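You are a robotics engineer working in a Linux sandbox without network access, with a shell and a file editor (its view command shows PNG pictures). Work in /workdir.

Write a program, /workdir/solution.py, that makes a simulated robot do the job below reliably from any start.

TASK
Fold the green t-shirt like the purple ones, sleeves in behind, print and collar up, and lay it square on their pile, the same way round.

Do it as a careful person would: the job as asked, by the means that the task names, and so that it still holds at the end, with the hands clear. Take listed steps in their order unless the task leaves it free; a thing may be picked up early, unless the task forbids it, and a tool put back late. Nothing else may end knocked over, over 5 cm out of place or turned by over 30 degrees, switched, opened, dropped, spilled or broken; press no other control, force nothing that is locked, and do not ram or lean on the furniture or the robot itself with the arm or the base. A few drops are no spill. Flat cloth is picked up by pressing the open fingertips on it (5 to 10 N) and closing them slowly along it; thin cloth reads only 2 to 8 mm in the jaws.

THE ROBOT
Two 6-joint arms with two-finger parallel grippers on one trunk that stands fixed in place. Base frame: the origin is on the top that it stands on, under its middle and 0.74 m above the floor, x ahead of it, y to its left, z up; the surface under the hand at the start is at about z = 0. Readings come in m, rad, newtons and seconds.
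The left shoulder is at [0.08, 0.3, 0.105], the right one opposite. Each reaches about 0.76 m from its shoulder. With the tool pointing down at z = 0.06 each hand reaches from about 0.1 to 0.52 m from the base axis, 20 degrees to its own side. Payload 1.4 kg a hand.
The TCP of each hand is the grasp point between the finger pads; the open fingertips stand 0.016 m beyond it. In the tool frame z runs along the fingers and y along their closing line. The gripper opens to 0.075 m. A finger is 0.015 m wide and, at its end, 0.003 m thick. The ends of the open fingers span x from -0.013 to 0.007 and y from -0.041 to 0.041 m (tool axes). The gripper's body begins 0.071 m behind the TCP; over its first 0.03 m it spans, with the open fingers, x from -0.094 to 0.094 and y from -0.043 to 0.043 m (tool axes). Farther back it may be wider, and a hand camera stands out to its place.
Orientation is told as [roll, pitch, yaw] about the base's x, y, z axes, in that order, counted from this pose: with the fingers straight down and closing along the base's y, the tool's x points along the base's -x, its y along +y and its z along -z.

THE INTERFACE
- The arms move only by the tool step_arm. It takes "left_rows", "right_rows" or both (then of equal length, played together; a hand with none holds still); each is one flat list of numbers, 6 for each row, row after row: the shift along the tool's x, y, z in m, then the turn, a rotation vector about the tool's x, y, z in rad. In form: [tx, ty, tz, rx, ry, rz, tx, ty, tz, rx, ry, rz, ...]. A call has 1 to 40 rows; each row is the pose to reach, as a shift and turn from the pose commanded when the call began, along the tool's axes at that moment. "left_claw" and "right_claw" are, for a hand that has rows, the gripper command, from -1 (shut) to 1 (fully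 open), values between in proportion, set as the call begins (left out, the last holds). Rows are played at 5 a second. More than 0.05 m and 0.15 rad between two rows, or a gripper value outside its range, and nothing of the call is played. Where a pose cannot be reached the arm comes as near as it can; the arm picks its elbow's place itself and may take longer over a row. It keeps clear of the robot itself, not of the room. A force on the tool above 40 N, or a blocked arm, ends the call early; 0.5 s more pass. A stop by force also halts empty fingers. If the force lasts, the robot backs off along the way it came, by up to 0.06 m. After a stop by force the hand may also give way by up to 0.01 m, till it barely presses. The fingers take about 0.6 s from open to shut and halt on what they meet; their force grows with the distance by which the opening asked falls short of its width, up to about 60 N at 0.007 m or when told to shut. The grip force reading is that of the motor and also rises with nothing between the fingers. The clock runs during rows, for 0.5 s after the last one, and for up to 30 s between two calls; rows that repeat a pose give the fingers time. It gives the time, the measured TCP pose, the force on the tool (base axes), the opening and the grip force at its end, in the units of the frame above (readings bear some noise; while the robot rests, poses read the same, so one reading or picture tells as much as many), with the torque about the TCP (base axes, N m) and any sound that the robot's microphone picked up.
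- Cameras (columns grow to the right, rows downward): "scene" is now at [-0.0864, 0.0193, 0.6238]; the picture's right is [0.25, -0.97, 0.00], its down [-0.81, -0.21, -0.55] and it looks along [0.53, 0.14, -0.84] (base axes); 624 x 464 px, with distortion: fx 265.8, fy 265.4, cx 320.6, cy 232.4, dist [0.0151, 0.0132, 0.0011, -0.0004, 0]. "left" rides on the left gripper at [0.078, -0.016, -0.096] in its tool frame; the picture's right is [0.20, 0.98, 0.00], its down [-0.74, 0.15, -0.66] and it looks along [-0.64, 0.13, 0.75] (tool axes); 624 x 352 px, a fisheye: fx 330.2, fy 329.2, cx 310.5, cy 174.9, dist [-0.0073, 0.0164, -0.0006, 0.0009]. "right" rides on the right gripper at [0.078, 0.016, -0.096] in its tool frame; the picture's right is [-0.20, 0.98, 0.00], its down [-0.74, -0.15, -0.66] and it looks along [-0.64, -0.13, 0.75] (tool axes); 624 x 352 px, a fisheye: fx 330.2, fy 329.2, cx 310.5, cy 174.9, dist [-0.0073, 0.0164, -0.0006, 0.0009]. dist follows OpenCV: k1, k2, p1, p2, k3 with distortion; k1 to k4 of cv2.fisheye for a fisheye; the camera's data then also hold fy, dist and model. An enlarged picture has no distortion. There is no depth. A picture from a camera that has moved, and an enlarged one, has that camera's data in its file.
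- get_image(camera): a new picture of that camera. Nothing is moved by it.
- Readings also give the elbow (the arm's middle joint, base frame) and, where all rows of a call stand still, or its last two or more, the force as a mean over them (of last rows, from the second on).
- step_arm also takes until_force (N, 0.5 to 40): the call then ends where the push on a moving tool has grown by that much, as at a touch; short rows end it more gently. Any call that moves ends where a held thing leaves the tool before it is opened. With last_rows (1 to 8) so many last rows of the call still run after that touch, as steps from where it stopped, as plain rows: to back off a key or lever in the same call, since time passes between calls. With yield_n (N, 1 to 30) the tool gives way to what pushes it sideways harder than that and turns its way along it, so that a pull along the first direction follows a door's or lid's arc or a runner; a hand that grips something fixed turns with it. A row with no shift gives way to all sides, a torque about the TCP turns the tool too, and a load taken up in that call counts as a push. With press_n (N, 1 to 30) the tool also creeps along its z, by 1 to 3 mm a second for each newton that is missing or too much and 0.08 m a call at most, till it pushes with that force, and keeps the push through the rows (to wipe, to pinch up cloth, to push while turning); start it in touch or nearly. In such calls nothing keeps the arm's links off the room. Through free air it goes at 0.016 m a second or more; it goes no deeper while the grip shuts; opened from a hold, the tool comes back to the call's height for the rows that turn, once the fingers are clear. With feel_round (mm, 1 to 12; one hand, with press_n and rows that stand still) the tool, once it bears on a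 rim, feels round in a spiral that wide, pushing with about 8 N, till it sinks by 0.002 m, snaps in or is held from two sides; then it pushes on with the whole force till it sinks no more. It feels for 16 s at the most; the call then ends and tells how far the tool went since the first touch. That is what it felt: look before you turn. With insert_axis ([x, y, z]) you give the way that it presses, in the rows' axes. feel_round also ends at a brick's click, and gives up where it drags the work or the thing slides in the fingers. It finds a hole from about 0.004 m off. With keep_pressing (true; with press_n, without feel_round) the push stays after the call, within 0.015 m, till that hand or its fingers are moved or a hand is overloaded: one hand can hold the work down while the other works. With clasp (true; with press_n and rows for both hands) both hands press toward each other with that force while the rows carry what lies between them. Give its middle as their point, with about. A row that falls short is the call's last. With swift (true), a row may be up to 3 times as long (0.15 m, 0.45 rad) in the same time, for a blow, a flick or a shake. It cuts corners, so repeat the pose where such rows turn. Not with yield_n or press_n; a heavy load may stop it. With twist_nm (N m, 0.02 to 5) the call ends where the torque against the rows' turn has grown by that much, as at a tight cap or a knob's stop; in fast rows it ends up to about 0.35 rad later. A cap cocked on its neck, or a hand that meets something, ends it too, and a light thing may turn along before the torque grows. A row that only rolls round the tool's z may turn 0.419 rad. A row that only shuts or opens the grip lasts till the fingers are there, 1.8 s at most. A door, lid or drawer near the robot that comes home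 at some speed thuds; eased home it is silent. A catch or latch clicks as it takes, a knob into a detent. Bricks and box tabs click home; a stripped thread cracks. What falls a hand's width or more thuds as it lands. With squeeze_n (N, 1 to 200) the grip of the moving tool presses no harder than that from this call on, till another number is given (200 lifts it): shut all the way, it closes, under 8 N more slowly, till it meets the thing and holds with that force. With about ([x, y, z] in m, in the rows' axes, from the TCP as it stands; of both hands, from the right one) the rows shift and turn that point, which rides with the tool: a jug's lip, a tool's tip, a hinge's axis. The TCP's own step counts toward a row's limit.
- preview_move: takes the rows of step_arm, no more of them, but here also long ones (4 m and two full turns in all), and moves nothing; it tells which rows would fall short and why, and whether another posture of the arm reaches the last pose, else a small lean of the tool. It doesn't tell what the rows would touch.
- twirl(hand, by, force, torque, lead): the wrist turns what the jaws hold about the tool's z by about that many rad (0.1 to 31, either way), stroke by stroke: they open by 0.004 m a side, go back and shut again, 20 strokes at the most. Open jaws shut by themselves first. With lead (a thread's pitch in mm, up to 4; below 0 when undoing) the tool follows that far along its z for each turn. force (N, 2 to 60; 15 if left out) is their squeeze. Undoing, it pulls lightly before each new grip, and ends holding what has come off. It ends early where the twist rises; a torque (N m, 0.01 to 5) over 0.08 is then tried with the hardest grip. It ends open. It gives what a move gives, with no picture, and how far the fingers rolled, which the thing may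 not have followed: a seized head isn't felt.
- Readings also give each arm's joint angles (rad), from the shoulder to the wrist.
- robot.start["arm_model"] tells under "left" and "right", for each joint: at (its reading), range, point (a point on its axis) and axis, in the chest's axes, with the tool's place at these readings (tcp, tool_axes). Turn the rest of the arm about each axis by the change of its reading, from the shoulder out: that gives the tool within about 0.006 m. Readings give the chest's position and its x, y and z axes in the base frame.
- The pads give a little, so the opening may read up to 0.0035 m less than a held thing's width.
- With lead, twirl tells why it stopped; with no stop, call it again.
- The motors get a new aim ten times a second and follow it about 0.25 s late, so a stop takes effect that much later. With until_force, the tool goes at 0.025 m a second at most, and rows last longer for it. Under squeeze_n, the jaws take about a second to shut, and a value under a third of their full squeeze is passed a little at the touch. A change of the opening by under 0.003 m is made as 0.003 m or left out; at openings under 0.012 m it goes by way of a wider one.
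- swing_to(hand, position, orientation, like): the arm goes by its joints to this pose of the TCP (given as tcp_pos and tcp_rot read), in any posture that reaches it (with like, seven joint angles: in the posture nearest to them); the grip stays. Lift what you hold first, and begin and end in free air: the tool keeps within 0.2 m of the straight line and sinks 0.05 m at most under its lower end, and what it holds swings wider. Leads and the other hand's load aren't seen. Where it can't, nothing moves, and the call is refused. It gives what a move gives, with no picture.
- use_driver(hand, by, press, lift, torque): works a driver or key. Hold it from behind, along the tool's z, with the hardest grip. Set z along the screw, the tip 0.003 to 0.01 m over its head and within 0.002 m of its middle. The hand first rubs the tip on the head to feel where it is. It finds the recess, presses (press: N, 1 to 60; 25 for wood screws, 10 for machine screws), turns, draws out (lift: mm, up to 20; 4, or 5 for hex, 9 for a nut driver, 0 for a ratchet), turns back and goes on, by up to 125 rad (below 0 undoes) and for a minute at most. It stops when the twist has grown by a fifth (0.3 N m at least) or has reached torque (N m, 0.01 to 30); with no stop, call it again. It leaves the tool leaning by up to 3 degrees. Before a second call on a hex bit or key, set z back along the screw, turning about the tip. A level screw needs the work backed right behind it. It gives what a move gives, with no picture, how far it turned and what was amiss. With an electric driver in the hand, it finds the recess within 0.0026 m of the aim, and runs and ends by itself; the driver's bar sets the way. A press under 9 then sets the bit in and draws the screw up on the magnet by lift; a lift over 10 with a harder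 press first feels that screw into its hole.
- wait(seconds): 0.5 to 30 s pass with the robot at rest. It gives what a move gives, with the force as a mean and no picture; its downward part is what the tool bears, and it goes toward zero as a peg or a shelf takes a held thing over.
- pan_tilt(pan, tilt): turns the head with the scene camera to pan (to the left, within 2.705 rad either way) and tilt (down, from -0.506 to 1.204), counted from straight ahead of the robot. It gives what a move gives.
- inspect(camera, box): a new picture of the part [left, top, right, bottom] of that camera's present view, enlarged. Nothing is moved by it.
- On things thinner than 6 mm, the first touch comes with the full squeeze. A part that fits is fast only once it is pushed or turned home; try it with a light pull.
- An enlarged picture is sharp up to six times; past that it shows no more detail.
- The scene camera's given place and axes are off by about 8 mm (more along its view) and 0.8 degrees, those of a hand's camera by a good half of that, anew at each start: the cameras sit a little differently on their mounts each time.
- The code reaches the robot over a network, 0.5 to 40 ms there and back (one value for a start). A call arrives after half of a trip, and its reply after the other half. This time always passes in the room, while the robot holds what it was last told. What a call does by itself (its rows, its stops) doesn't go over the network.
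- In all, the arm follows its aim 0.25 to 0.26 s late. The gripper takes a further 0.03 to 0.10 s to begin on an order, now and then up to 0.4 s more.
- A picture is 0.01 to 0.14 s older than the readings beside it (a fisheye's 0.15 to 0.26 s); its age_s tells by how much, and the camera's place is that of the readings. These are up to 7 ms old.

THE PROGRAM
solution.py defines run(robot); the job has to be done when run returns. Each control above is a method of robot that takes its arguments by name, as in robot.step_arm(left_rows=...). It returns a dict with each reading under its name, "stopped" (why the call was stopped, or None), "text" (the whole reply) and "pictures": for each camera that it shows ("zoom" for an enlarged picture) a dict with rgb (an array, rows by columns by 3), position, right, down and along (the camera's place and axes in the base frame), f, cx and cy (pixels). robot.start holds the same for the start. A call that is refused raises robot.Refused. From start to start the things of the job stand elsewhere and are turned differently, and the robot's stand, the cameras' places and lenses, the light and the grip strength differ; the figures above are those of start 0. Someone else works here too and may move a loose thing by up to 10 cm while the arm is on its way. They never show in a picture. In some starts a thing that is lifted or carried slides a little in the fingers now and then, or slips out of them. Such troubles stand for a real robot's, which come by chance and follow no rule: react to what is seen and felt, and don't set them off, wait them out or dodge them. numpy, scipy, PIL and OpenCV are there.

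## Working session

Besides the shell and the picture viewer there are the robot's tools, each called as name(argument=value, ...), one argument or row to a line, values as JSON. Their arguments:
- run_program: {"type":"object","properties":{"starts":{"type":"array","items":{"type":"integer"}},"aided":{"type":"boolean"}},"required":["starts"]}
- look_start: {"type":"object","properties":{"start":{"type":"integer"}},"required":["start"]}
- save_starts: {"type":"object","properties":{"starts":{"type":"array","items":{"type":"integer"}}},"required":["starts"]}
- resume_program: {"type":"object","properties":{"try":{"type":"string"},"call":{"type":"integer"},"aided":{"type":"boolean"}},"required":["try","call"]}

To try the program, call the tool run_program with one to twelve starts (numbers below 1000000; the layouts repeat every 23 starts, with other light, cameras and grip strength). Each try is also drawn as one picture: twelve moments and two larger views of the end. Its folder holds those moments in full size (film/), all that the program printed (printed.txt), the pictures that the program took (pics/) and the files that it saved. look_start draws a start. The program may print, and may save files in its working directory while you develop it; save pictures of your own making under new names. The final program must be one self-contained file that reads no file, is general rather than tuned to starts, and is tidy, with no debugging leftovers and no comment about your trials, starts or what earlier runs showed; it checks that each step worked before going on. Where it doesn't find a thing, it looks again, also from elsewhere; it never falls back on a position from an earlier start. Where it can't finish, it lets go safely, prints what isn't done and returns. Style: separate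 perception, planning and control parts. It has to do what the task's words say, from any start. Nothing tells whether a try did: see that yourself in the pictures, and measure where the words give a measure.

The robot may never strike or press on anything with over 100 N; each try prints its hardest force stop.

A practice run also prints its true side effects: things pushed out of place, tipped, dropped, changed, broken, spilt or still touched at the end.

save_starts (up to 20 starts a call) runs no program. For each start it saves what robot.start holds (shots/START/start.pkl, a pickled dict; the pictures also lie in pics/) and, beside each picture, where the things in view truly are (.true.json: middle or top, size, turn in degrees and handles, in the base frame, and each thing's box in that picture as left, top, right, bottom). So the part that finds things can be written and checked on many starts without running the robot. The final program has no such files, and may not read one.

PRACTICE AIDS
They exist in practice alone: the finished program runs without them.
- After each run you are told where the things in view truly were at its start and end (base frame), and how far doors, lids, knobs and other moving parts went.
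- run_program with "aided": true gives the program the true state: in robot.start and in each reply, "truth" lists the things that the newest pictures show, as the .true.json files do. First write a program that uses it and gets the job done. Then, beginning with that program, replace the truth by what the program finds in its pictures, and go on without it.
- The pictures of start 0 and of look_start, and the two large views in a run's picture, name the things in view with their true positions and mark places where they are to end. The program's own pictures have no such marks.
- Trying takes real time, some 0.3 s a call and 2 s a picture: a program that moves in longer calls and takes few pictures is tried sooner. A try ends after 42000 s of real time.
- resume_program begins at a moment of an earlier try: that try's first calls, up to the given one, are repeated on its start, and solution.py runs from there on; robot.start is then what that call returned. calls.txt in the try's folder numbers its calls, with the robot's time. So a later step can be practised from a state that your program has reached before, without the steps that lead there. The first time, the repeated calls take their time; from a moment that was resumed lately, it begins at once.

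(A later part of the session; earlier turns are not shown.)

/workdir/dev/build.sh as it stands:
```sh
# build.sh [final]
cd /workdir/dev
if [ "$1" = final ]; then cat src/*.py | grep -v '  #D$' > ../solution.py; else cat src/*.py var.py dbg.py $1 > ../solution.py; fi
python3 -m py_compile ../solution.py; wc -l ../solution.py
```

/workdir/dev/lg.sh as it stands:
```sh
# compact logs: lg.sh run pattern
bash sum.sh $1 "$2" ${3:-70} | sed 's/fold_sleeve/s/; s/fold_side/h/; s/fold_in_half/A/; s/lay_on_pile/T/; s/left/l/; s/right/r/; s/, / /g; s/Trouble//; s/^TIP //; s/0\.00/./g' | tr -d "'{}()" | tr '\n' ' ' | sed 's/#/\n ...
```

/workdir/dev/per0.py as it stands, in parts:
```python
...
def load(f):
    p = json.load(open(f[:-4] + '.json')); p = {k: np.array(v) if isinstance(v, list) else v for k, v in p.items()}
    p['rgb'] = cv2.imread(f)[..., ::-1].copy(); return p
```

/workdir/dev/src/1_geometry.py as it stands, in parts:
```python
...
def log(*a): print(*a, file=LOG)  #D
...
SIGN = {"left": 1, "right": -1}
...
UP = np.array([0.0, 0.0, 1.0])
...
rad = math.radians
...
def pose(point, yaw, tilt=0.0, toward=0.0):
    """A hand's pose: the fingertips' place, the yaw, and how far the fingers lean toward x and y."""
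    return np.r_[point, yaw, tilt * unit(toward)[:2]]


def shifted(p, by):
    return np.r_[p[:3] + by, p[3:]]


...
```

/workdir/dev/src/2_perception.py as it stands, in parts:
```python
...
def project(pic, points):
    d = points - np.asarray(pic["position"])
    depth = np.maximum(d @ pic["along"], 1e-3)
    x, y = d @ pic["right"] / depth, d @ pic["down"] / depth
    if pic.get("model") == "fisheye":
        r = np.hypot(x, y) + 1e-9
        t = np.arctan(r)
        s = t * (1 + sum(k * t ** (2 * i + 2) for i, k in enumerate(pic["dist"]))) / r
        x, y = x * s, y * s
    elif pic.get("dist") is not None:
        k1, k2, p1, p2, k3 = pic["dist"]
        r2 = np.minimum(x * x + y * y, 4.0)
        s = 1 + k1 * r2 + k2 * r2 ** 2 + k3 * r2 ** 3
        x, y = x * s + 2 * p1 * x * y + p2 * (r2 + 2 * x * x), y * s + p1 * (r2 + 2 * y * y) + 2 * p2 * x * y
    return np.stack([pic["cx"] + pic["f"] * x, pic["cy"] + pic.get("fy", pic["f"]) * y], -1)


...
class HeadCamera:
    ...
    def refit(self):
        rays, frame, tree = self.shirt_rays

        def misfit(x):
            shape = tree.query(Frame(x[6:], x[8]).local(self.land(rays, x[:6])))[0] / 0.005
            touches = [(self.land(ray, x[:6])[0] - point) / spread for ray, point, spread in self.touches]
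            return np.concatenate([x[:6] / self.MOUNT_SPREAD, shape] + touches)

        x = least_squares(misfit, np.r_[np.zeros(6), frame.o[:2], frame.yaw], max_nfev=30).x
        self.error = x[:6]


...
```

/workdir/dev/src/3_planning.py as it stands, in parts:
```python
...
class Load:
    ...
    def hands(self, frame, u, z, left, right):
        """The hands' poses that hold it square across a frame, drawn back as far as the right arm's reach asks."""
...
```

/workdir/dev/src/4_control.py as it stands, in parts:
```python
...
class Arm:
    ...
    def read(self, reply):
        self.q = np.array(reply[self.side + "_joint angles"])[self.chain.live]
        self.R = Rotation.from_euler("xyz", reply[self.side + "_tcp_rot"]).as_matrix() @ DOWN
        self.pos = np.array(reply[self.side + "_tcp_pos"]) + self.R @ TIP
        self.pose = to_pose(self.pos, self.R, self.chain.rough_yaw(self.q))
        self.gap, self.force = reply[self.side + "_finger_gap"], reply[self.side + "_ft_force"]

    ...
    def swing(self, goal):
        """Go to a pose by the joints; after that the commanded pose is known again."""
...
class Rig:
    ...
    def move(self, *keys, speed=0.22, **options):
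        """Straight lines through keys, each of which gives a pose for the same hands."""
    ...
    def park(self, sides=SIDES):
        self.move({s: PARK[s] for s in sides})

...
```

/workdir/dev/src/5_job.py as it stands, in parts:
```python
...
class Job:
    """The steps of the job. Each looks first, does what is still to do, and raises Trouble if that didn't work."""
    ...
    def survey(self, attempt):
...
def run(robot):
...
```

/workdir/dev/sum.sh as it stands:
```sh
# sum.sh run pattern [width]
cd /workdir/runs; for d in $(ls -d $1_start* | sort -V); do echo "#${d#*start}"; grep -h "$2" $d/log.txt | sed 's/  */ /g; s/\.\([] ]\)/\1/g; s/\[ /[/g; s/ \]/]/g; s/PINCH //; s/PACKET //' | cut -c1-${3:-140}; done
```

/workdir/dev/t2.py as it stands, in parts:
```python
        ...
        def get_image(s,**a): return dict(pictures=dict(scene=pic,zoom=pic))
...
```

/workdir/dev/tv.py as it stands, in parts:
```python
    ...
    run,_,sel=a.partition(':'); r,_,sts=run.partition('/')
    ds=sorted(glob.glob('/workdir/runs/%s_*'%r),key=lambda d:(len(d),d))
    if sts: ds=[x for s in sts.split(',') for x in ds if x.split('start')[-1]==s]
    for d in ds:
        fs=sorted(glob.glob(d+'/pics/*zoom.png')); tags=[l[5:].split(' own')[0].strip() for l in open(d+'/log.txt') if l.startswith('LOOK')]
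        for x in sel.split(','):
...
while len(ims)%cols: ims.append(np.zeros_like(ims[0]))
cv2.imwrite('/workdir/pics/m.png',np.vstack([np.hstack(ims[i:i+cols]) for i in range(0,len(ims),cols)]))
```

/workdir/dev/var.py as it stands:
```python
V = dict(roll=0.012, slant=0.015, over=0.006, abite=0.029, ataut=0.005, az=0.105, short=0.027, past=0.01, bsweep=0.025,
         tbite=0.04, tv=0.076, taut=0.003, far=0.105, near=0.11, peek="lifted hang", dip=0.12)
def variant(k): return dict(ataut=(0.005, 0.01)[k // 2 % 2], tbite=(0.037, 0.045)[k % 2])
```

run_program(
  starts=[27,28,31,32,35,37],
  aided=true,
)

```text
start 27: the program ran to its end; ended at 287 s after 258 calls; force stops 0; side effects: none; picture: runs/026_start27/film.png
truly, at the start (base frame, m): green t-shirt middle [0.305, -0.035, 0.002], its own corners (two of the hem, then the upper outer ends) [[0.567, 0.145, 0.002], [0.563, -0.219, 0.003], [0.176, -0.308, 0.003], [0.181, 0.241, 0.003]], the middle of its top edge [0.081, -0.033, 0.002], 100% lying open; folded purple t-shirt middle [0.379, 0.356, 0.031], turned 83.0 degrees; folded purple t-shirt middle [0.372, 0.35, 0.01], turned 80.0 degrees
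truly, at the end (base frame, m): green t-shirt middle [0.379, 0.317, 0.064], its own corners (two of the hem, then the upper outer ends) [[0.262, 0.33, 0.052], [0.37, 0.206, 0.002], [0.411, 0.358, 0.05], [0.396, 0.278, 0.082]], the middle of its top edge [0.263, 0.335, 0.047], 24% lying open; folded purple t-shirt middle [0.379, 0.356, 0.031], turned 83.0 degrees; folded purple t-shirt middle [0.372, 0.35, 0.01], turned 80.0 degrees
Not done: square it on the pile (its corners lie up to 4.6 cm off the pile's, and cloth sticks out by 2.8 cm).

start 28: the program ran to its end; ended at 229 s after 192 calls; force stops 0; side effects: none; picture: runs/026_start28/film.png
truly, at the start (base frame, m): green t-shirt middle [0.325, 0.017, 0.002], its own corners (two of the hem, then the upper outer ends) [[0.585, 0.199, 0.002], [0.584, -0.166, 0.003], [0.197, -0.257, 0.003], [0.198, 0.292, 0.003]], the middle of its top edge [0.101, 0.018, 0.002], 100% lying open; folded purple t-shirt middle [0.461, 0.394, 0.031], turned 88.0 degrees; folded purple t-shirt middle [0.455, 0.388, 0.01], turned 86.0 degrees
truly, at the end (base frame, m): green t-shirt middle [0.461, 0.412, 0.057], its own corners (two of the hem, then the upper outer ends) [[0.351, 0.396, 0.048], [0.379, 0.47, 0.056], [0.459, 0.416, 0.056], [0.489, 0.354, 0.059]], the middle of its top edge [0.351, 0.391, 0.058], 26% lying open; folded purple t-shirt middle [0.457, 0.393, 0.031], turned 87.0 degrees; folded purple t-shirt middle [0.452, 0.387, 0.01], turned 85.0 degrees
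Not done: square it on the pile (its corners lie up to 2.9 cm off the pile's, and cloth sticks out by 1.2 cm).

start 31: the program ran to its end; ended at 265 s after 229 calls; force stops 0; side effects: none; picture: runs/026_start31/film.png
truly, at the start (base frame, m): green t-shirt middle [0.315, 0.022, 0.002], its own corners (two of the hem, then the upper outer ends) [[0.59, 0.179, 0.002], [0.556, -0.184, 0.003], [0.162, -0.239, 0.003], [0.214, 0.307, 0.003]], the middle of its top edge [0.092, 0.043, 0.002], 100% lying open; folded purple t-shirt middle [0.396, 0.414, 0.031], turned 90.0 degrees; folded purple t-shirt middle [0.391, 0.408, 0.01], turned 87.0 degrees
truly, at the end (base frame, m): green t-shirt middle [0.417, 0.424, 0.061], its own corners (two of the hem, then the upper outer ends) [[0.287, 0.379, 0.047], [0.301, 0.434, 0.055], [0.395, 0.391, 0.075], [0.501, 0.323, 0.001]], the middle of its top edge [0.359, 0.456, 0.077], 24% lying open; folded purple t-shirt middle [0.394, 0.413, 0.031], turned 90.0 degrees; folded purple t-shirt middle [0.39, 0.407, 0.01], turned 87.0 degrees
Not done: square it on the pile (the green shirt's print doesn't show).

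start 32: the program ran to its end; ended at 211 s after 198 calls; force stops 0; side effects: none; picture: runs/026_start32/film.png
truly, at the start (base frame, m): green t-shirt middle [0.317, 0.012, 0.002], its own corners (two of the hem, then the upper outer ends) [[0.586, 0.18, 0.002], [0.567, -0.184, 0.003], [0.176, -0.255, 0.003], [0.205, 0.293, 0.003]], the middle of its top edge [0.094, 0.024, 0.002], 100% lying open; folded purple t-shirt middle [0.444, 0.38, 0.031], turned 89.0 degrees; folded purple t-shirt middle [0.439, 0.374, 0.01], turned 87.0 degrees
truly, at the end (base frame, m): green t-shirt middle [0.444, 0.396, 0.054], its own corners (two of the hem, then the upper outer ends) [[0.322, 0.375, 0.047], [0.343, 0.434, 0.051], [0.407, 0.363, 0.065], [0.487, 0.355, 0.055]], the middle of its top edge [0.328, 0.385, 0.05], 27% lying open; folded purple t-shirt middle [0.444, 0.38, 0.031], turned 89.0 degrees; folded purple t-shirt middle [0.438, 0.374, 0.01], turned 87.0 degrees
The green shirt lies folded on the pile.

start 35: the program ran to its end; ended at 231 s after 197 calls; force stops 0; side effects: none; picture: runs/026_start35/film.png
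truly, at the start (base frame, m): green t-shirt middle [0.311, -0.006, 0.002], its own corners (two of the hem, then the upper outer ends) [[0.564, 0.186, 0.002], [0.577, -0.179, 0.003], [0.193, -0.284, 0.003], [0.174, 0.265, 0.003]], the middle of its top edge [0.087, -0.013, 0.002], 100% lying open; folded purple t-shirt middle [0.402, 0.392, 0.031], turned 112.0 degrees; folded purple t-shirt middle [0.399, 0.384, 0.01], turned 109.0 degrees
truly, at the end (base frame, m): green t-shirt middle [0.416, 0.373, 0.057], its own corners (two of the hem, then the upper outer ends) [[0.321, 0.308, 0.051], [0.3, 0.371, 0.051], [0.432, 0.423, 0.056], [0.464, 0.335, 0.049]], the middle of its top edge [0.322, 0.324, 0.051], 26% lying open; folded purple t-shirt middle [0.401, 0.391, 0.031], turned 111.0 degrees; folded purple t-shirt middle [0.398, 0.383, 0.01], turned 109.0 degrees
Not done: square it on the pile (its corners lie up to 3.5 cm off the pile's, and cloth sticks out by 1.3 cm).

start 37: the program ran to its end; ended at 230 s after 212 calls; force stops 0; side effects: none; picture: runs/026_start37/film.png
truly, at the start (base frame, m): green t-shirt middle [0.299, -0.026, 0.002], its own corners (two of the hem, then the upper outer ends) [[0.553, 0.164, 0.002], [0.564, -0.201, 0.003], [0.18, -0.304, 0.003], [0.164, 0.245, 0.003]], the middle of its top edge [0.075, -0.033, 0.002], 100% lying open; folded purple t-shirt middle [0.387, 0.357, 0.031], turned 102.0 degrees; folded purple t-shirt middle [0.383, 0.35, 0.01], turned 99.0 degrees
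truly, at the end (base frame, m): green t-shirt middle [0.392, 0.367, 0.054], its own corners (two of the hem, then the upper outer ends) [[0.288, 0.328, 0.05], [0.276, 0.405, 0.056], [0.408, 0.411, 0.055], [0.432, 0.334, 0.05]], the middle of its top edge [0.282, 0.338, 0.051], 30% lying open; folded purple t-shirt middle [0.386, 0.355, 0.031], turned 101.0 degrees; folded purple t-shirt middle [0.382, 0.349, 0.01], turned 99.0 degrees
Not done: square it on the pile (its corners lie up to 2.3 cm off the pile's, and cloth sticks out by 1.3 cm).
```

```bash
cd /workdir/dev; bash lg.sh 026 "^TIP fold_in\|^TIP lay\|^PINCH fold_in\|^PINCH lay\|^FAIL . Tr\|^LIFTED\|^SLANT\|^RESULT" | cut -c1-620; bash lg.sh 026 "^MOUNT" | head -4; cat > two.sh <<'EOF'
# two.sh run cols : turned and placed
python3 tv.py $2 0.012 0.17,0.49,-0.16,0.15 0.85 $1:turn_round; cp ../pics/m.png /tmp/a.png; python3 pv.py $2 $1; python3 -c "
import cv2,numpy as np
a,c=[cv2.imread(f) for f in('/tmp/a.png','/workdir/pics/m.png')]
cv2.imwrite('/workdir/pics/m.png',np.vstack([a,cv2.resize(c,(a.shape[1],c.shape[0]))]))"
EOF
cat > pv.py <<'EOF'
"""placed views in the true pile's frame with its outline: pv.py cols run[/starts] [px]"""
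import sys,glob,re,math
from per0 import *
cols=int(sys.argv[1]); r,_,sts=sys.argv[2].partition('/'); W=int(sys.argv[3]) if len(sys.argv)>3 else 264; ims=[]
ds=sorted(glob.glob('/workdir/runs/%s_*'%r),key=lambda d:(len(d),d))
if sts: ds=[x for s in sts.split(',') for x in ds if x.split('start')[-1]==s]
for d in ds:
    fs=sorted(glob.glob(d+'/pics/*zoom.png')); T=open(d+'/log.txt').read(); l=[l for l in T.split('\n') if l.startswith('LOOK')][-1]
    P=eval(l.split('purple')[1])
    if P: c=np.mean([p[0] for p in P],0)/1000; a=math.radians(np.mean([p[1] for p in P]))
    else: m=re.findall(r'BOX purple (\[.*?\]) yaw (\S+)',T)[-1]; c=np.array(eval(m[0]))/1000; a=math.radians(float(m[1]))
    pic=load(fs[-1]); k=0.30/W; u,v=np.meshgrid(np.arange(.165,-.165,-k),np.arange(W)*-k+.15,indexing='ij')
    e=re.findall(r'EYE (.*)',T)
    if e:
        e=np.array(eval(e[-1])); pic['position']=pic['position']+e[:3]
        for x in('right','down','along'): pic[x]=cv2.Rodrigues(e[3:])[0]@pic[x]
    X=np.dstack([c[0]+u*math.cos(a)-v*math.sin(a),c[1]+u*math.sin(a)+v*math.cos(a),0*u+.06])-pic['position']
    z=X@pic['along']; im=cv2.remap(np.asarray(pic['rgb'],np.uint8),(pic['cx']+pic['f']*(X@pic['right'])/z).astype('f4'),(pic['cy']+pic['f']*(X@pic['down'])/z).astype('f4'),1)[...,::-1].copy()
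    im=np.clip(im+0.8*(im.astype(float)-cv2.GaussianBlur(im,(0,0),5)),0,255).astype(np.uint8)
    for su in(1,-1):
        for sv in(1,-1): cv2.drawMarker(im,(int((.15+sv*.1075)/k),int((.165+su*.122)/k)),(0,0,255),0,9,1)
    t=d.split('start')[-1]; cv2.putText(im,t,(4,14),0,0.45,(0,0,0),3); cv2.putText(im,t,(4,14),0,0.45,(0,255,255),1); ims.append(im)
while len(ims)%cols: ims.append(np.zeros_like(ims[0]))
cv2.imwrite('/workdir/pics/m.png',np.vstack([np.hstack(ims[i:i+cols]) for i in range(0,len(ims),cols)]))
EOF
sed -i 's/^        self.error = x\[:6\]$/        self.error = x[:6]\n        log("EYE", self.error.round(5).tolist())  #D/' src/2_perception.py; bash two.sh 026 6
```

```text
#27 FAIL 0 a hand fell short of its place A l [2 -5] [5 2] A r [10 -9] [1 -12] A l [-1 -7] [1 -3] A r [11 -9] [3 -2] A [.42 .31] moved [17 19] T r [5 -14] [10 -15] T r [5 -16] [4 -3] T [.39] moved [11] T l [-6 1] [-5 1] T l [-7 3] [0 0] T [.73] moved [18] LIFTED [9 57] FAIL 0 the hem stayed on the table T r [6 -12] [9 -9] T r [2 -14] [-2 -1] T [.75] moved [15] T l [-15 -9] [-11 -12] T l [-19 -10] [-4 -2] T [.47] moved [19] LIFTED [49 66] SLANT -105 -19 RESULT [2 -26] 7.3 [213 221] off 46 out 28 
#28 A l [10 10] [-3 13] A r [-3 13] [16 9] A l [15 14] [1 7] A r [-3 16] [9 1] A r [-3 19] [5 0] A [.34 .38] moved [20 13] T r [-11 16] [-8 18] T r [-14 17] [1 3] T [.56] moved [21] T l [4 8] [6 7] T l [6 13] [3 3] T [.59] moved [24] LIFTED [82 69] SLANT 150 142 RESULT [1 15] 3.0 [213 224] off 29 out 12 
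#31 A l [8 -15] [22 3] A r [6 11] [6 3] A l [9 -16] [6 1] A r [2 20] [-1 5] A [.2 .44] moved [16 17] T r [-7 5] [-5 4] T r [-7 5] [2 2] T [.33] moved [18] T l [-8 -22] [-2 -23] T l [-7 -25] [4 -5] T [.37] moved [19] LIFTED [39 56] SLANT 41 32 FAIL 0 "the green shirts print doesnt show" FAIL 1 "the green shirts print doesnt show" FAIL 2 "the green shirts print doesnt show" FAIL 3 "the green shirts print doesnt show" 
#32 A l [16 22] [-7 23] A r [5 -3] [1 -3] A l [16 21] [6 -2] A [.24 .3] moved [15 17] T r [-4 -4] [-2 -3] T [.42] moved [20] T l [7 16] [9 11] T l [7 18] [2 0] T [.6] moved [23] LIFTED [66 67] SLANT 124 21 RESULT [-3 14] 1.0 [232 208] off 16 out 12 
#35 A l [-2 -18] [18 -9] A r [10 4] [12 -8] A l [1 -16] [6 4] A r [8 6] [5 2] A [.23 .17] moved [16 15] T r [-6 11] [-4 11] T r [-9 12] [0 3] T [.78] moved [16] T l [-12 -19] [-6 -21] T l [-15 -21] [3 -4] T [.53] moved [15] LIFTED [43 48] SLANT -22 -20 RESULT [3 -19] 3.2 [216 227] off 35 out 13 
#37 FAIL 0 a hand fell short of its place A l [11 14] [-5 14] A r [11 1] [9 -12] A l [16 17] [2 2] A r [13 -1] [4 -5] A [.41 .14] moved [15 16] T r [-7 8] [-5 7] T r [-12 8] [-1 3] T [.77] moved [13] T l [-1 10] [1 7] T [.72] moved [15] LIFTED [52 52] SLANT 133 80 RESULT [6 7] -1.1 [223 235] off 23 out 13 

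#27 MOUNT l [[4 1 3] [4 2 3] [4 2 3] [4 2 3]] MOUNT r [[2 3 2] [2 3 2] [2 3 2] [2 3 2]] 
#28 MOUNT l [[4 -1 4] [5 2 4] [4 0 3] [4 1 4]] MOUNT r [[3 0 2] [2 3 2] [2 1 2] [2 2 2]] 
#31 MOUNT l [[-3 -3 -2] [-3 -2 -2] [-3 -3 -2] [-3 -3 -2]] MOUNT r [[-4 4 -3] [-5 4 -3] [-4 4 -3] [-5 4 -3]] 
```

View /workdir/pics/m.png

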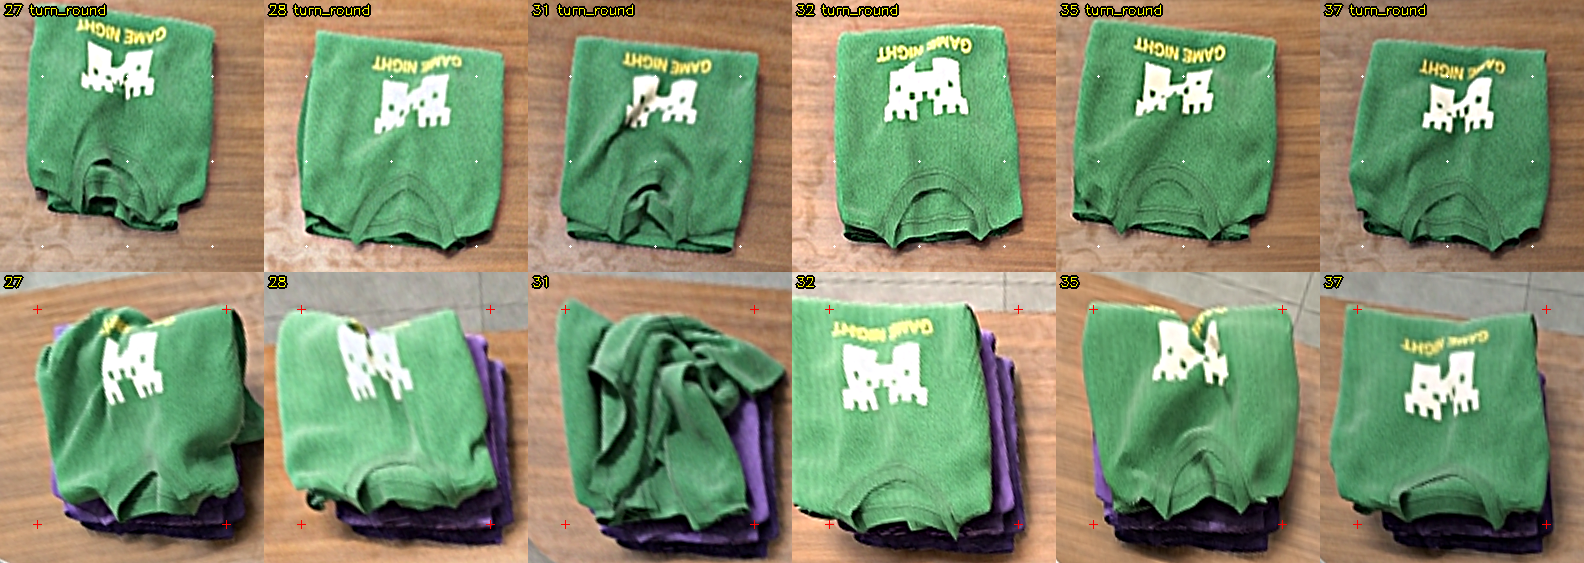

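```bash
cd /workdir/dev; cat > f2.py <<'EOF'
def run(robot):
    import pickle
    job = Job(robot); job.survey(0); rig = job.rig; D = dict(start={k: v for k, v in robot.start.items() if k != "pictures"}, shots=[], head=robot.inspect(camera="scene", box=[100, 60, 520, 440])["pictures"]["zoom"], mount={s: c.offset for s, c in job.hands.items()})
    D["truth"] = robot.get_image(camera="scene")["truth"]
    P = [((0.2, 0.28, 0.08), 0, -0.1, 0), ((0.22, 0.3, 0.16), -45, 0.1, -45), ((0.2, 0.08, 0.08), -10, 0.0, 0), ((0.2, -0.02, 0.1), 10, 0.0, 0), ((0.22, 0.08, 0.08), -90, 0.15, -60),
         ((0.24, 0.14, 0.12), -130, 0.4, -130), ((0.3, 0.15, 0.2), -90, -0.3, -90), ((0.32, 0.1, 0.12), -35, 0.45, -95), ((0.4, 0.2, 0.24), -90, 0.5, 0), ((0.5, 0.18, 0.08), -140, 0.25, -20),
         ((0.48, 0.05, 0.08), -150, 0.3, -30), ((0.5, 0.38, 0.2), -130, 0.55, 10), ((0.35, 0.42, 0.16), -80, 0.4, 0), ((0.25, 0.2, 0.2), -20, -0.3, -20), ((0.3, -0.2, 0.15), 60, 0.7, -60), ((0.25, 0.0, 0.2), 0, 0.5, -90)]
    for s, sg in SIGN.items():
        arm = job.arms[s]
        for p, yaw, tilt, to in P:
            try: rig.move({s: pose(np.array(p) * [1, sg, 1], sg * rad(yaw), tilt, sg * rad(to))}, gap=0.075)
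            except Trouble as e: log("SKIP", p, e); arm.swing(shifted(arm.pose, 0.02 * UP)); continue
            arm.read(robot.wait(seconds=0.5)); r = robot.get_image(camera=s); arm.read(r)
            D["shots"].append(dict(side=s, q=arm.q, sent=arm.sent, R=arm.R, pos=arm.pos, pic=dict(r["pictures"][s])))
        rig.park([s])
    pickle.dump(D, open("cal.pkl", "wb"))
EOF
bash build.sh f2.py; grep -h -B3 "FAIL 0 Trouble('a hand" ../runs/026_start[23]7/log.txt | cut -c1-330
```

```text
1071 ../solution.py
  fold_in_half land t=98.4  | l [102, 69, 14] F [1.9, 1.4, 4.8] gap 0.0463 | r [92, -131, 12] F [-1.2, 1.0, 3.8] gap 0.0460
  fold_in_half land t=99.3  | l [101, 65, 13] F [0.9, 1.7, 11.3] gap 0.0463 | r [92, -131, 7] F [-1.5, -1.9, 9.5] gap 0.0460
  fold_in_half land t=100.2  | l [102, 67, 12] F [-1.1, 0.2, 9.5] gap 0.0463 | r [93, -131, 6] F [-0.6, -1.1, 8.0] gap 0.0460 right hand out of reach, approached as far as the arm can: row 2 (row 2: the arm would meet the robot's body; short by 0.013 m and 0.07 rad)
FAIL 0 Trouble('a hand fell short of its place')
--
  fold_in_half land t=93.6  | l [92, 60, 13] F [-1.8, -1.4, 4.1] gap 0.0461 | r [96, -144, 15] F [-1.5, -0.3, 5.4] gap 0.0456
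  fold_in_half land t=94.5  | l [91, 59, 5] F [-0.1, -0.2, 4.3] gap 0.0461 | r [95, -143, 13] F [-1.4, -2.2, 14.6] gap 0.0456
  fold_in_half land t=95.4  | l [94, 60, 4] F [-3.5, 3.8, 9.9] gap 0.0458 | r [94, -143, 13] F [-1.8, -3.1, 10.6] gap 0.0456 right hand out of reach, approached as far as the arm can: row 2 (row 2: the arm would meet the robot's body; short by 0.007 m and 0.035 rad)
FAIL 0 Trouble('a hand fell short of its place')
```

run_program(
  starts=[27,28,31,32,35],
  aided=true,
)

```text
start 27: the program crashed; ended at 9 s after 14 calls; force stops 0; side effects: none; picture: runs/027_start27/film.png
truly, at the start (base frame, m): green t-shirt middle [0.305, -0.035, 0.002], its own corners (two of the hem, then the upper outer ends) [[0.567, 0.145, 0.002], [0.563, -0.219, 0.003], [0.176, -0.308, 0.003], [0.181, 0.241, 0.003]], the middle of its top edge [0.081, -0.033, 0.002], 100% lying open; folded purple t-shirt middle [0.379, 0.356, 0.031], turned 83.0 degrees; folded purple t-shirt middle [0.372, 0.35, 0.01], turned 80.0 degrees
truly, at the end (base frame, m): green t-shirt middle [0.305, -0.035, 0.002], its own corners (two of the hem, then the upper outer ends) [[0.567, 0.145, 0.002], [0.563, -0.219, 0.003], [0.176, -0.308, 0.003], [0.181, 0.241, 0.003]], the middle of its top edge [0.081, -0.033, 0.002], 100% lying open; folded purple t-shirt middle [0.379, 0.356, 0.031], turned 83.0 degrees; folded purple t-shirt middle [0.372, 0.35, 0.01], turned 80.0 degrees
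Traceback (most recent call last):
  File "solution.py", line 1066, in run
    try: rig.move({s: pose(np.array(p) * [1, sg, 1], sg * rad(yaw), tilt, sg * rad(to))}, gap=0.075)
         ~~~~~~~~^^^^^^^^^^^^^^^^^^^^^^^^^^^^^^^^^^^^^^^^^^^^^^^^^^^^^^^^^^^^^^^^^^^^^^^^^^^^^^^^^^^
  File "solution.py", line 690, in move
    self.follow({s: path[1:] for s, path in paths.items()}, **options)
    ~~~~~~~~~~~^^^^^^^^^^^^^^^^^^^^^^^^^^^^^^^^^^^^^^^^^^^^^^^^^^^^^^^
  File "solution.py", line 679, in follow
    self.play({s: self.arms[s].aims(self.arms[s].joints(path)) for s, path in paths.items()}, **options)
    ~~~~~~~~~^^^^^^^^^^^^^^^^^^^^^^^^^^^^^^^^^^^^^^^^^^^^^^^^^^^^^^^^^^^^^^^^^^^^^^^^^^^^^^^^^^^^^^^^^^^
  File "solution.py", line 674, in play
    played(self, reply, aims)  #D
    ~~~~~~^^^^^^^^^^^^^^^^^^^
  File "solution.py", line 1047, in played
    log(" ", names[-1], names[0], 't=%.1f' % r['clock'], r['stopped'] or '', *['| %s %s F %s gap %.4f' % (s[0], mm(rig.arms[s].pos), r[s + '_ft_force'], r[s + '_finger_gap']) for s in aims], *extra)
             ~~~~~^^^^
IndexError: list index out of range

start 28: the program crashed; ended at 9 s after 14 calls; force stops 0; side effects: none; picture: runs/027_start28/film.png
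truly, at the start (base frame, m): green t-shirt middle [0.325, 0.017, 0.002], its own corners (two of the hem, then the upper outer ends) [[0.585, 0.199, 0.002], [0.584, -0.166, 0.003], [0.197, -0.257, 0.003], [0.198, 0.292, 0.003]], the middle of its top edge [0.101, 0.018, 0.002], 100% lying open; folded purple t-shirt middle [0.461, 0.394, 0.031], turned 88.0 degrees; folded purple t-shirt middle [0.455, 0.388, 0.01], turned 86.0 degrees
truly, at the end (base frame, m): green t-shirt middle [0.325, 0.017, 0.002], its own corners (two of the hem, then the upper outer ends) [[0.585, 0.199, 0.002], [0.584, -0.166, 0.003], [0.197, -0.257, 0.003], [0.198, 0.292, 0.003]], the middle of its top edge [0.101, 0.018, 0.002], 100% lying open; folded purple t-shirt middle [0.455, 0.388, 0.01], turned 86.0 degrees; folded purple t-shirt middle [0.461, 0.394, 0.031], turned 88.0 degrees
Traceback (most recent call last):
  File "solution.py", line 1066, in run
    try: rig.move({s: pose(np.array(p) * [1, sg, 1], sg * rad(yaw), tilt, sg * rad(to))}, gap=0.075)
         ~~~~~~~~^^^^^^^^^^^^^^^^^^^^^^^^^^^^^^^^^^^^^^^^^^^^^^^^^^^^^^^^^^^^^^^^^^^^^^^^^^^^^^^^^^^
  File "solution.py", line 690, in move
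    self.follow({s: path[1:] for s, path in paths.items()}, **options)
    ~~~~~~~~~~~^^^^^^^^^^^^^^^^^^^^^^^^^^^^^^^^^^^^^^^^^^^^^^^^^^^^^^^
  File "solution.py", line 679, in follow
    self.play({s: self.arms[s].aims(self.arms[s].joints(path)) for s, path in paths.items()}, **options)
    ~~~~~~~~~^^^^^^^^^^^^^^^^^^^^^^^^^^^^^^^^^^^^^^^^^^^^^^^^^^^^^^^^^^^^^^^^^^^^^^^^^^^^^^^^^^^^^^^^^^^
  File "solution.py", line 674, in play
    played(self, reply, aims)  #D
    ~~~~~~^^^^^^^^^^^^^^^^^^^
  File "solution.py", line 1047, in played
    log(" ", names[-1], names[0], 't=%.1f' % r['clock'], r['stopped'] or '', *['| %s %s F %s gap %.4f' % (s[0], mm(rig.arms[s].pos), r[s + '_ft_force'], r[s + '_finger_gap']) for s in aims], *extra)
             ~~~~~^^^^
IndexError: list index out of range

start 31: the program crashed; ended at 10 s after 14 calls; force stops 0; side effects: none; picture: runs/027_start31/film.png
truly, at the start (base frame, m): green t-shirt middle [0.315, 0.022, 0.002], its own corners (two of the hem, then the upper outer ends) [[0.59, 0.179, 0.002], [0.556, -0.184, 0.003], [0.162, -0.239, 0.003], [0.214, 0.307, 0.003]], the middle of its top edge [0.092, 0.043, 0.002], 100% lying open; folded purple t-shirt middle [0.396, 0.414, 0.031], turned 90.0 degrees; folded purple t-shirt middle [0.391, 0.408, 0.01], turned 87.0 degrees
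truly, at the end (base frame, m): green t-shirt middle [0.315, 0.022, 0.002], its own corners (two of the hem, then the upper outer ends) [[0.59, 0.179, 0.002], [0.556, -0.184, 0.003], [0.162, -0.239, 0.003], [0.214, 0.307, 0.003]], the middle of its top edge [0.092, 0.043, 0.002], 100% lying open; folded purple t-shirt middle [0.391, 0.408, 0.01], turned 87.0 degrees; folded purple t-shirt middle [0.396, 0.414, 0.031], turned 90.0 degrees
Traceback (most recent call last):
  File "solution.py", line 1066, in run
    try: rig.move({s: pose(np.array(p) * [1, sg, 1], sg * rad(yaw), tilt, sg * rad(to))}, gap=0.075)
         ~~~~~~~~^^^^^^^^^^^^^^^^^^^^^^^^^^^^^^^^^^^^^^^^^^^^^^^^^^^^^^^^^^^^^^^^^^^^^^^^^^^^^^^^^^^
  File "solution.py", line 690, in move
    self.follow({s: path[1:] for s, path in paths.items()}, **options)
    ~~~~~~~~~~~^^^^^^^^^^^^^^^^^^^^^^^^^^^^^^^^^^^^^^^^^^^^^^^^^^^^^^^
  File "solution.py", line 679, in follow
    self.play({s: self.arms[s].aims(self.arms[s].joints(path)) for s, path in paths.items()}, **options)
    ~~~~~~~~~^^^^^^^^^^^^^^^^^^^^^^^^^^^^^^^^^^^^^^^^^^^^^^^^^^^^^^^^^^^^^^^^^^^^^^^^^^^^^^^^^^^^^^^^^^^
  File "solution.py", line 674, in play
    played(self, reply, aims)  #D
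    ~~~~~~^^^^^^^^^^^^^^^^^^^
  File "solution.py", line 1047, in played
    log(" ", names[-1], names[0], 't=%.1f' % r['clock'], r['stopped'] or '', *['| %s %s F %s gap %.4f' % (s[0], mm(rig.arms[s].pos), r[s + '_ft_force'], r[s + '_finger_gap']) for s in aims], *extra)
             ~~~~~^^^^
IndexError: list index out of range

start 32: the program crashed; ended at 9 s after 14 calls; force stops 0; side effects: none; picture: runs/027_start32/film.png
truly, at the start (base frame, m): green t-shirt middle [0.317, 0.012, 0.002], its own corners (two of the hem, then the upper outer ends) [[0.586, 0.18, 0.002], [0.567, -0.184, 0.003], [0.176, -0.255, 0.003], [0.205, 0.293, 0.003]], the middle of its top edge [0.094, 0.024, 0.002], 100% lying open; folded purple t-shirt middle [0.444, 0.38, 0.031], turned 89.0 degrees; folded purple t-shirt middle [0.439, 0.374, 0.01], turned 87.0 degrees
truly, at the end (base frame, m): green t-shirt middle [0.317, 0.012, 0.002], its own corners (two of the hem, then the upper outer ends) [[0.586, 0.18, 0.002], [0.567, -0.184, 0.003], [0.176, -0.255, 0.003], [0.205, 0.293, 0.003]], the middle of its top edge [0.094, 0.024, 0.002], 100% lying open; folded purple t-shirt middle [0.439, 0.374, 0.01], turned 87.0 degrees; folded purple t-shirt middle [0.444, 0.38, 0.031], turned 89.0 degrees
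Traceback (most recent call last):
  File "solution.py", line 1066, in run
    try: rig.move({s: pose(np.array(p) * [1, sg, 1], sg * rad(yaw), tilt, sg * rad(to))}, gap=0.075)
         ~~~~~~~~^^^^^^^^^^^^^^^^^^^^^^^^^^^^^^^^^^^^^^^^^^^^^^^^^^^^^^^^^^^^^^^^^^^^^^^^^^^^^^^^^^^
  File "solution.py", line 690, in move
    self.follow({s: path[1:] for s, path in paths.items()}, **options)
    ~~~~~~~~~~~^^^^^^^^^^^^^^^^^^^^^^^^^^^^^^^^^^^^^^^^^^^^^^^^^^^^^^^
  File "solution.py", line 679, in follow
    self.play({s: self.arms[s].aims(self.arms[s].joints(path)) for s, path in paths.items()}, **options)
    ~~~~~~~~~^^^^^^^^^^^^^^^^^^^^^^^^^^^^^^^^^^^^^^^^^^^^^^^^^^^^^^^^^^^^^^^^^^^^^^^^^^^^^^^^^^^^^^^^^^^
  File "solution.py", line 674, in play
    played(self, reply, aims)  #D
    ~~~~~~^^^^^^^^^^^^^^^^^^^
  File "solution.py", line 1047, in played
    log(" ", names[-1], names[0], 't=%.1f' % r['clock'], r['stopped'] or '', *['| %s %s F %s gap %.4f' % (s[0], mm(rig.arms[s].pos), r[s + '_ft_force'], r[s + '_finger_gap']) for s in aims], *extra)
             ~~~~~^^^^
IndexError: list index out of range

start 35: the program crashed; ended at 9 s after 14 calls; force stops 0; side effects: none; picture: runs/027_start35/film.png
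truly, at the start (base frame, m): green t-shirt middle [0.311, -0.006, 0.002], its own corners (two of the hem, then the upper outer ends) [[0.564, 0.186, 0.002], [0.577, -0.179, 0.003], [0.193, -0.284, 0.003], [0.174, 0.265, 0.003]], the middle of its top edge [0.087, -0.013, 0.002], 100% lying open; folded purple t-shirt middle [0.402, 0.392, 0.031], turned 112.0 degrees; folded purple t-shirt middle [0.399, 0.384, 0.01], turned 109.0 degrees
truly, at the end (base frame, m): green t-shirt middle [0.311, -0.006, 0.002], its own corners (two of the hem, then the upper outer ends) [[0.564, 0.186, 0.002], [0.577, -0.179, 0.003], [0.193, -0.284, 0.003], [0.174, 0.265, 0.003]], the middle of its top edge [0.087, -0.013, 0.002], 100% lying open; folded purple t-shirt middle [0.402, 0.392, 0.031], turned 112.0 degrees; folded purple t-shirt middle [0.399, 0.384, 0.01], turned 109.0 degrees
Traceback (most recent call last):
  File "solution.py", line 1066, in run
    try: rig.move({s: pose(np.array(p) * [1, sg, 1], sg * rad(yaw), tilt, sg * rad(to))}, gap=0.075)
         ~~~~~~~~^^^^^^^^^^^^^^^^^^^^^^^^^^^^^^^^^^^^^^^^^^^^^^^^^^^^^^^^^^^^^^^^^^^^^^^^^^^^^^^^^^^
  File "solution.py", line 690, in move
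    self.follow({s: path[1:] for s, path in paths.items()}, **options)
    ~~~~~~~~~~~^^^^^^^^^^^^^^^^^^^^^^^^^^^^^^^^^^^^^^^^^^^^^^^^^^^^^^^
  File "solution.py", line 679, in follow
    self.play({s: self.arms[s].aims(self.arms[s].joints(path)) for s, path in paths.items()}, **options)
    ~~~~~~~~~^^^^^^^^^^^^^^^^^^^^^^^^^^^^^^^^^^^^^^^^^^^^^^^^^^^^^^^^^^^^^^^^^^^^^^^^^^^^^^^^^^^^^^^^^^^
  File "solution.py", line 674, in play
    played(self, reply, aims)  #D
    ~~~~~~^^^^^^^^^^^^^^^^^^^
  File "solution.py", line 1047, in played
    log(" ", names[-1], names[0], 't=%.1f' % r['clock'], r['stopped'] or '', *['| %s %s F %s gap %.4f' % (s[0], mm(rig.arms[s].pos), r[s + '_ft_force'], r[s + '_finger_gap']) for s in aims], *extra)
             ~~~~~^^^^
IndexError: list index out of range
```

```bash
cd /workdir/dev; ls; cat build.sh; cat dbg.py; cat var.py; cat f2.py; cat res.py; wc -l src/*
```

```text
build.sh
callno.py
cchk.py
cdata.pkl
cdata.py
cfit.npy
cfit.py
cfit2.py
coll.py
ctl.py
dbg.py
dry.py
e10.py
e11.py
e12.py
e13.py
e14.py
e8.py
e9.py
exp2.py
expl.py
f1.py
f2.py
fake.py
job.py
kin.py
kin0.py
lg.sh
mm.py
mont.py
old
paths.py
per.py
per0.py
pv.py
reach.py
res.py
sl.py
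src
st.py
sum.sh
t1.py
t2.py
tv.py
two.sh
var.py
wm.py
wt.py
x1.py
x2.py
# build.sh [final]
cd /workdir/dev
if [ "$1" = final ]; then cat src/*.py | grep -v '  #D$' > ../solution.py; else cat src/*.py var.py dbg.py $1 > ../solution.py; fi
python3 -m py_compile ../solution.py; wc -l ../solution.py

import sys, traceback
NECKS = [(0.088,0.047),(0.106,0.025),(0.093,-0.005),(0.077,0.047),(0.081,-0.033),(0.101,0.018),(0.084,0.036),(0.081,0.028),(0.092,0.043),(0.094,0.024),(0.144,-0.384),(0.102,-0.05),(0.087,-0.013),(0.084,0.043),(0.075,-0.033),(0.094,0.059),(0.094,0.014),(0.093,-0.028),(0.087,0.073),(0.088,-0.01),(0.088,0.063),(0.078,-0.027),(0.099,0.03)]
TAG = [None]
def stack():
    f, out = sys._getframe(1), []
    while f: out.append(f.f_code.co_name); f = f.f_back
    return out[:out.index("perform")] if "perform" in out else out[:out.index("run")]
def where(): return TAG[0] or stack()[-1]
def looked(reply):
    T = reply.get("truth", []); t = [t for t in T if "green" in t["name"]]
    t = t[0] if t else dict(own_corners=[], neck=0, top_z=0, lies_open=0, centre=0)
    log("LOOK", "pile" if "see_pile" in stack() else where(), "own", mm(t["own_corners"]), "neck", t["neck"], "top", t["top_z"], "open", t["lies_open"], "centre", t["centre"], "size", t.get("size"),
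        "purple", [(mm(t["centre"][:2]), t["yaw"] - 90) for t in T if "purple" in t["name"]])
def peek(job, tag):
    if tag in V.get("peek", ""): TAG[0] = tag; job.head.picture(); TAG[0] = None
def widths(S):
    try: return [(mm(S.side(u, 1)), mm(S.side(u, -1))) for u in np.arange(0.04, 0.48, 0.07)]
    except Trouble: return None
def played(rig, r, aims):
    extra = [l for l in r['text'].split('\n') if not (l.startswith(('left_', 'right_', 'chest', 'head', 'clock')) or 'joints allow' in l)]
    names = [n for n in stack() if n not in ("play", "played", "follow", "move")]
    log(" ", names[-1], names[0], 't=%.1f' % r['clock'], r['stopped'] or '', *['| %s %s F %s gap %.4f' % (s[0], mm(rig.arms[s].pos), r[s + '_ft_force'], r[s + '_finger_gap']) for s in aims], *extra)
real_run = run
def run(robot):
    t = [t for t in robot.start.get("truth", []) if "green" in t["name"]]
    k = int(np.argmin([np.linalg.norm(np.array(t[0]["neck"][:2]) - x) for x in NECKS])) if t else None
    if k is not None: V.update(variant(k))
    log("V", k, V)
    try: real_run(robot)
    except Exception as e: log(traceback.format_exc()); print("ERR", repr(e)[:120])
V = dict(roll=0.012, slant=0.015, over=0.006, abite=0.029, ataut=0.005, az=0.105, short=0.027, past=0.01, bsweep=0.025,
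         tbite=0.04, tv=0.076, taut=0.003, far=0.105, near=0.11, peek="lifted hang", dip=0.12)
def variant(k): return dict(ataut=(0.005, 0.01)[k // 2 % 2], tbite=(0.037, 0.045)[k % 2])
def run(robot):
    import pickle
    job = Job(robot); job.survey(0); rig = job.rig; D = dict(start={k: v for k, v in robot.start.items() if k != "pictures"}, shots=[], head=robot.inspect(camera="scene", box=[100, 60, 520, 440])["pictures"]["zoom"], mount={s: c.offset for s, c in job.hands.items()})
    D["truth"] = robot.get_image(camera="scene")["truth"]
    P = [((0.2, 0.28, 0.08), 0, -0.1, 0), ((0.22, 0.3, 0.16), -45, 0.1, -45), ((0.2, 0.08, 0.08), -10, 0.0, 0), ((0.2, -0.02, 0.1), 10, 0.0, 0), ((0.22, 0.08, 0.08), -90, 0.15, -60),
         ((0.24, 0.14, 0.12), -130, 0.4, -130), ((0.3, 0.15, 0.2), -90, -0.3, -90), ((0.32, 0.1, 0.12), -35, 0.45, -95), ((0.4, 0.2, 0.24), -90, 0.5, 0), ((0.5, 0.18, 0.08), -140, 0.25, -20),
         ((0.48, 0.05, 0.08), -150, 0.3, -30), ((0.5, 0.38, 0.2), -130, 0.55, 10), ((0.35, 0.42, 0.16), -80, 0.4, 0), ((0.25, 0.2, 0.2), -20, -0.3, -20), ((0.3, -0.2, 0.15), 60, 0.7, -60), ((0.25, 0.0, 0.2), 0, 0.5, -90)]
    for s, sg in SIGN.items():
        arm = job.arms[s]
        for p, yaw, tilt, to in P:
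            try: rig.move({s: pose(np.array(p) * [1, sg, 1], sg * rad(yaw), tilt, sg * rad(to))}, gap=0.075)
            except Trouble as e: log("SKIP", p, e); arm.swing(shifted(arm.pose, 0.02 * UP)); continue
            arm.read(robot.wait(seconds=0.5)); r = robot.get_image(camera=s); arm.read(r)
            D["shots"].append(dict(side=s, q=arm.q, sent=arm.sent, R=arm.R, pos=arm.pos, pic=dict(r["pictures"][s])))
        rig.park([s])
    pickle.dump(D, open("cal.pkl", "wb"))
def run(robot):
    import pickle
    if "arm_model" not in robot.start: robot.start["arm_model"] = pickle.load(open("/workdir/shots/3/start.pkl", "rb"))["arm_model"]
    job = Job(robot)
    try:
        for s in SIDES: job.arms[s].swing(shifted(PARK[s], 0.02 * UP))
        job.head = HeadCamera(robot, 0.1); job.head.area = np.array([(0.05, 0.7), (-0.35, 0.62)]); job.see_pile()
        experiment(job)
    except Exception as e: log(traceback.format_exc()); print("ERR", repr(e)[:120])
  164 src/1_geometry.py
  308 src/2_perception.py
  108 src/3_planning.py
  182 src/4_control.py
  259 src/5_job.py
 1021 total
```

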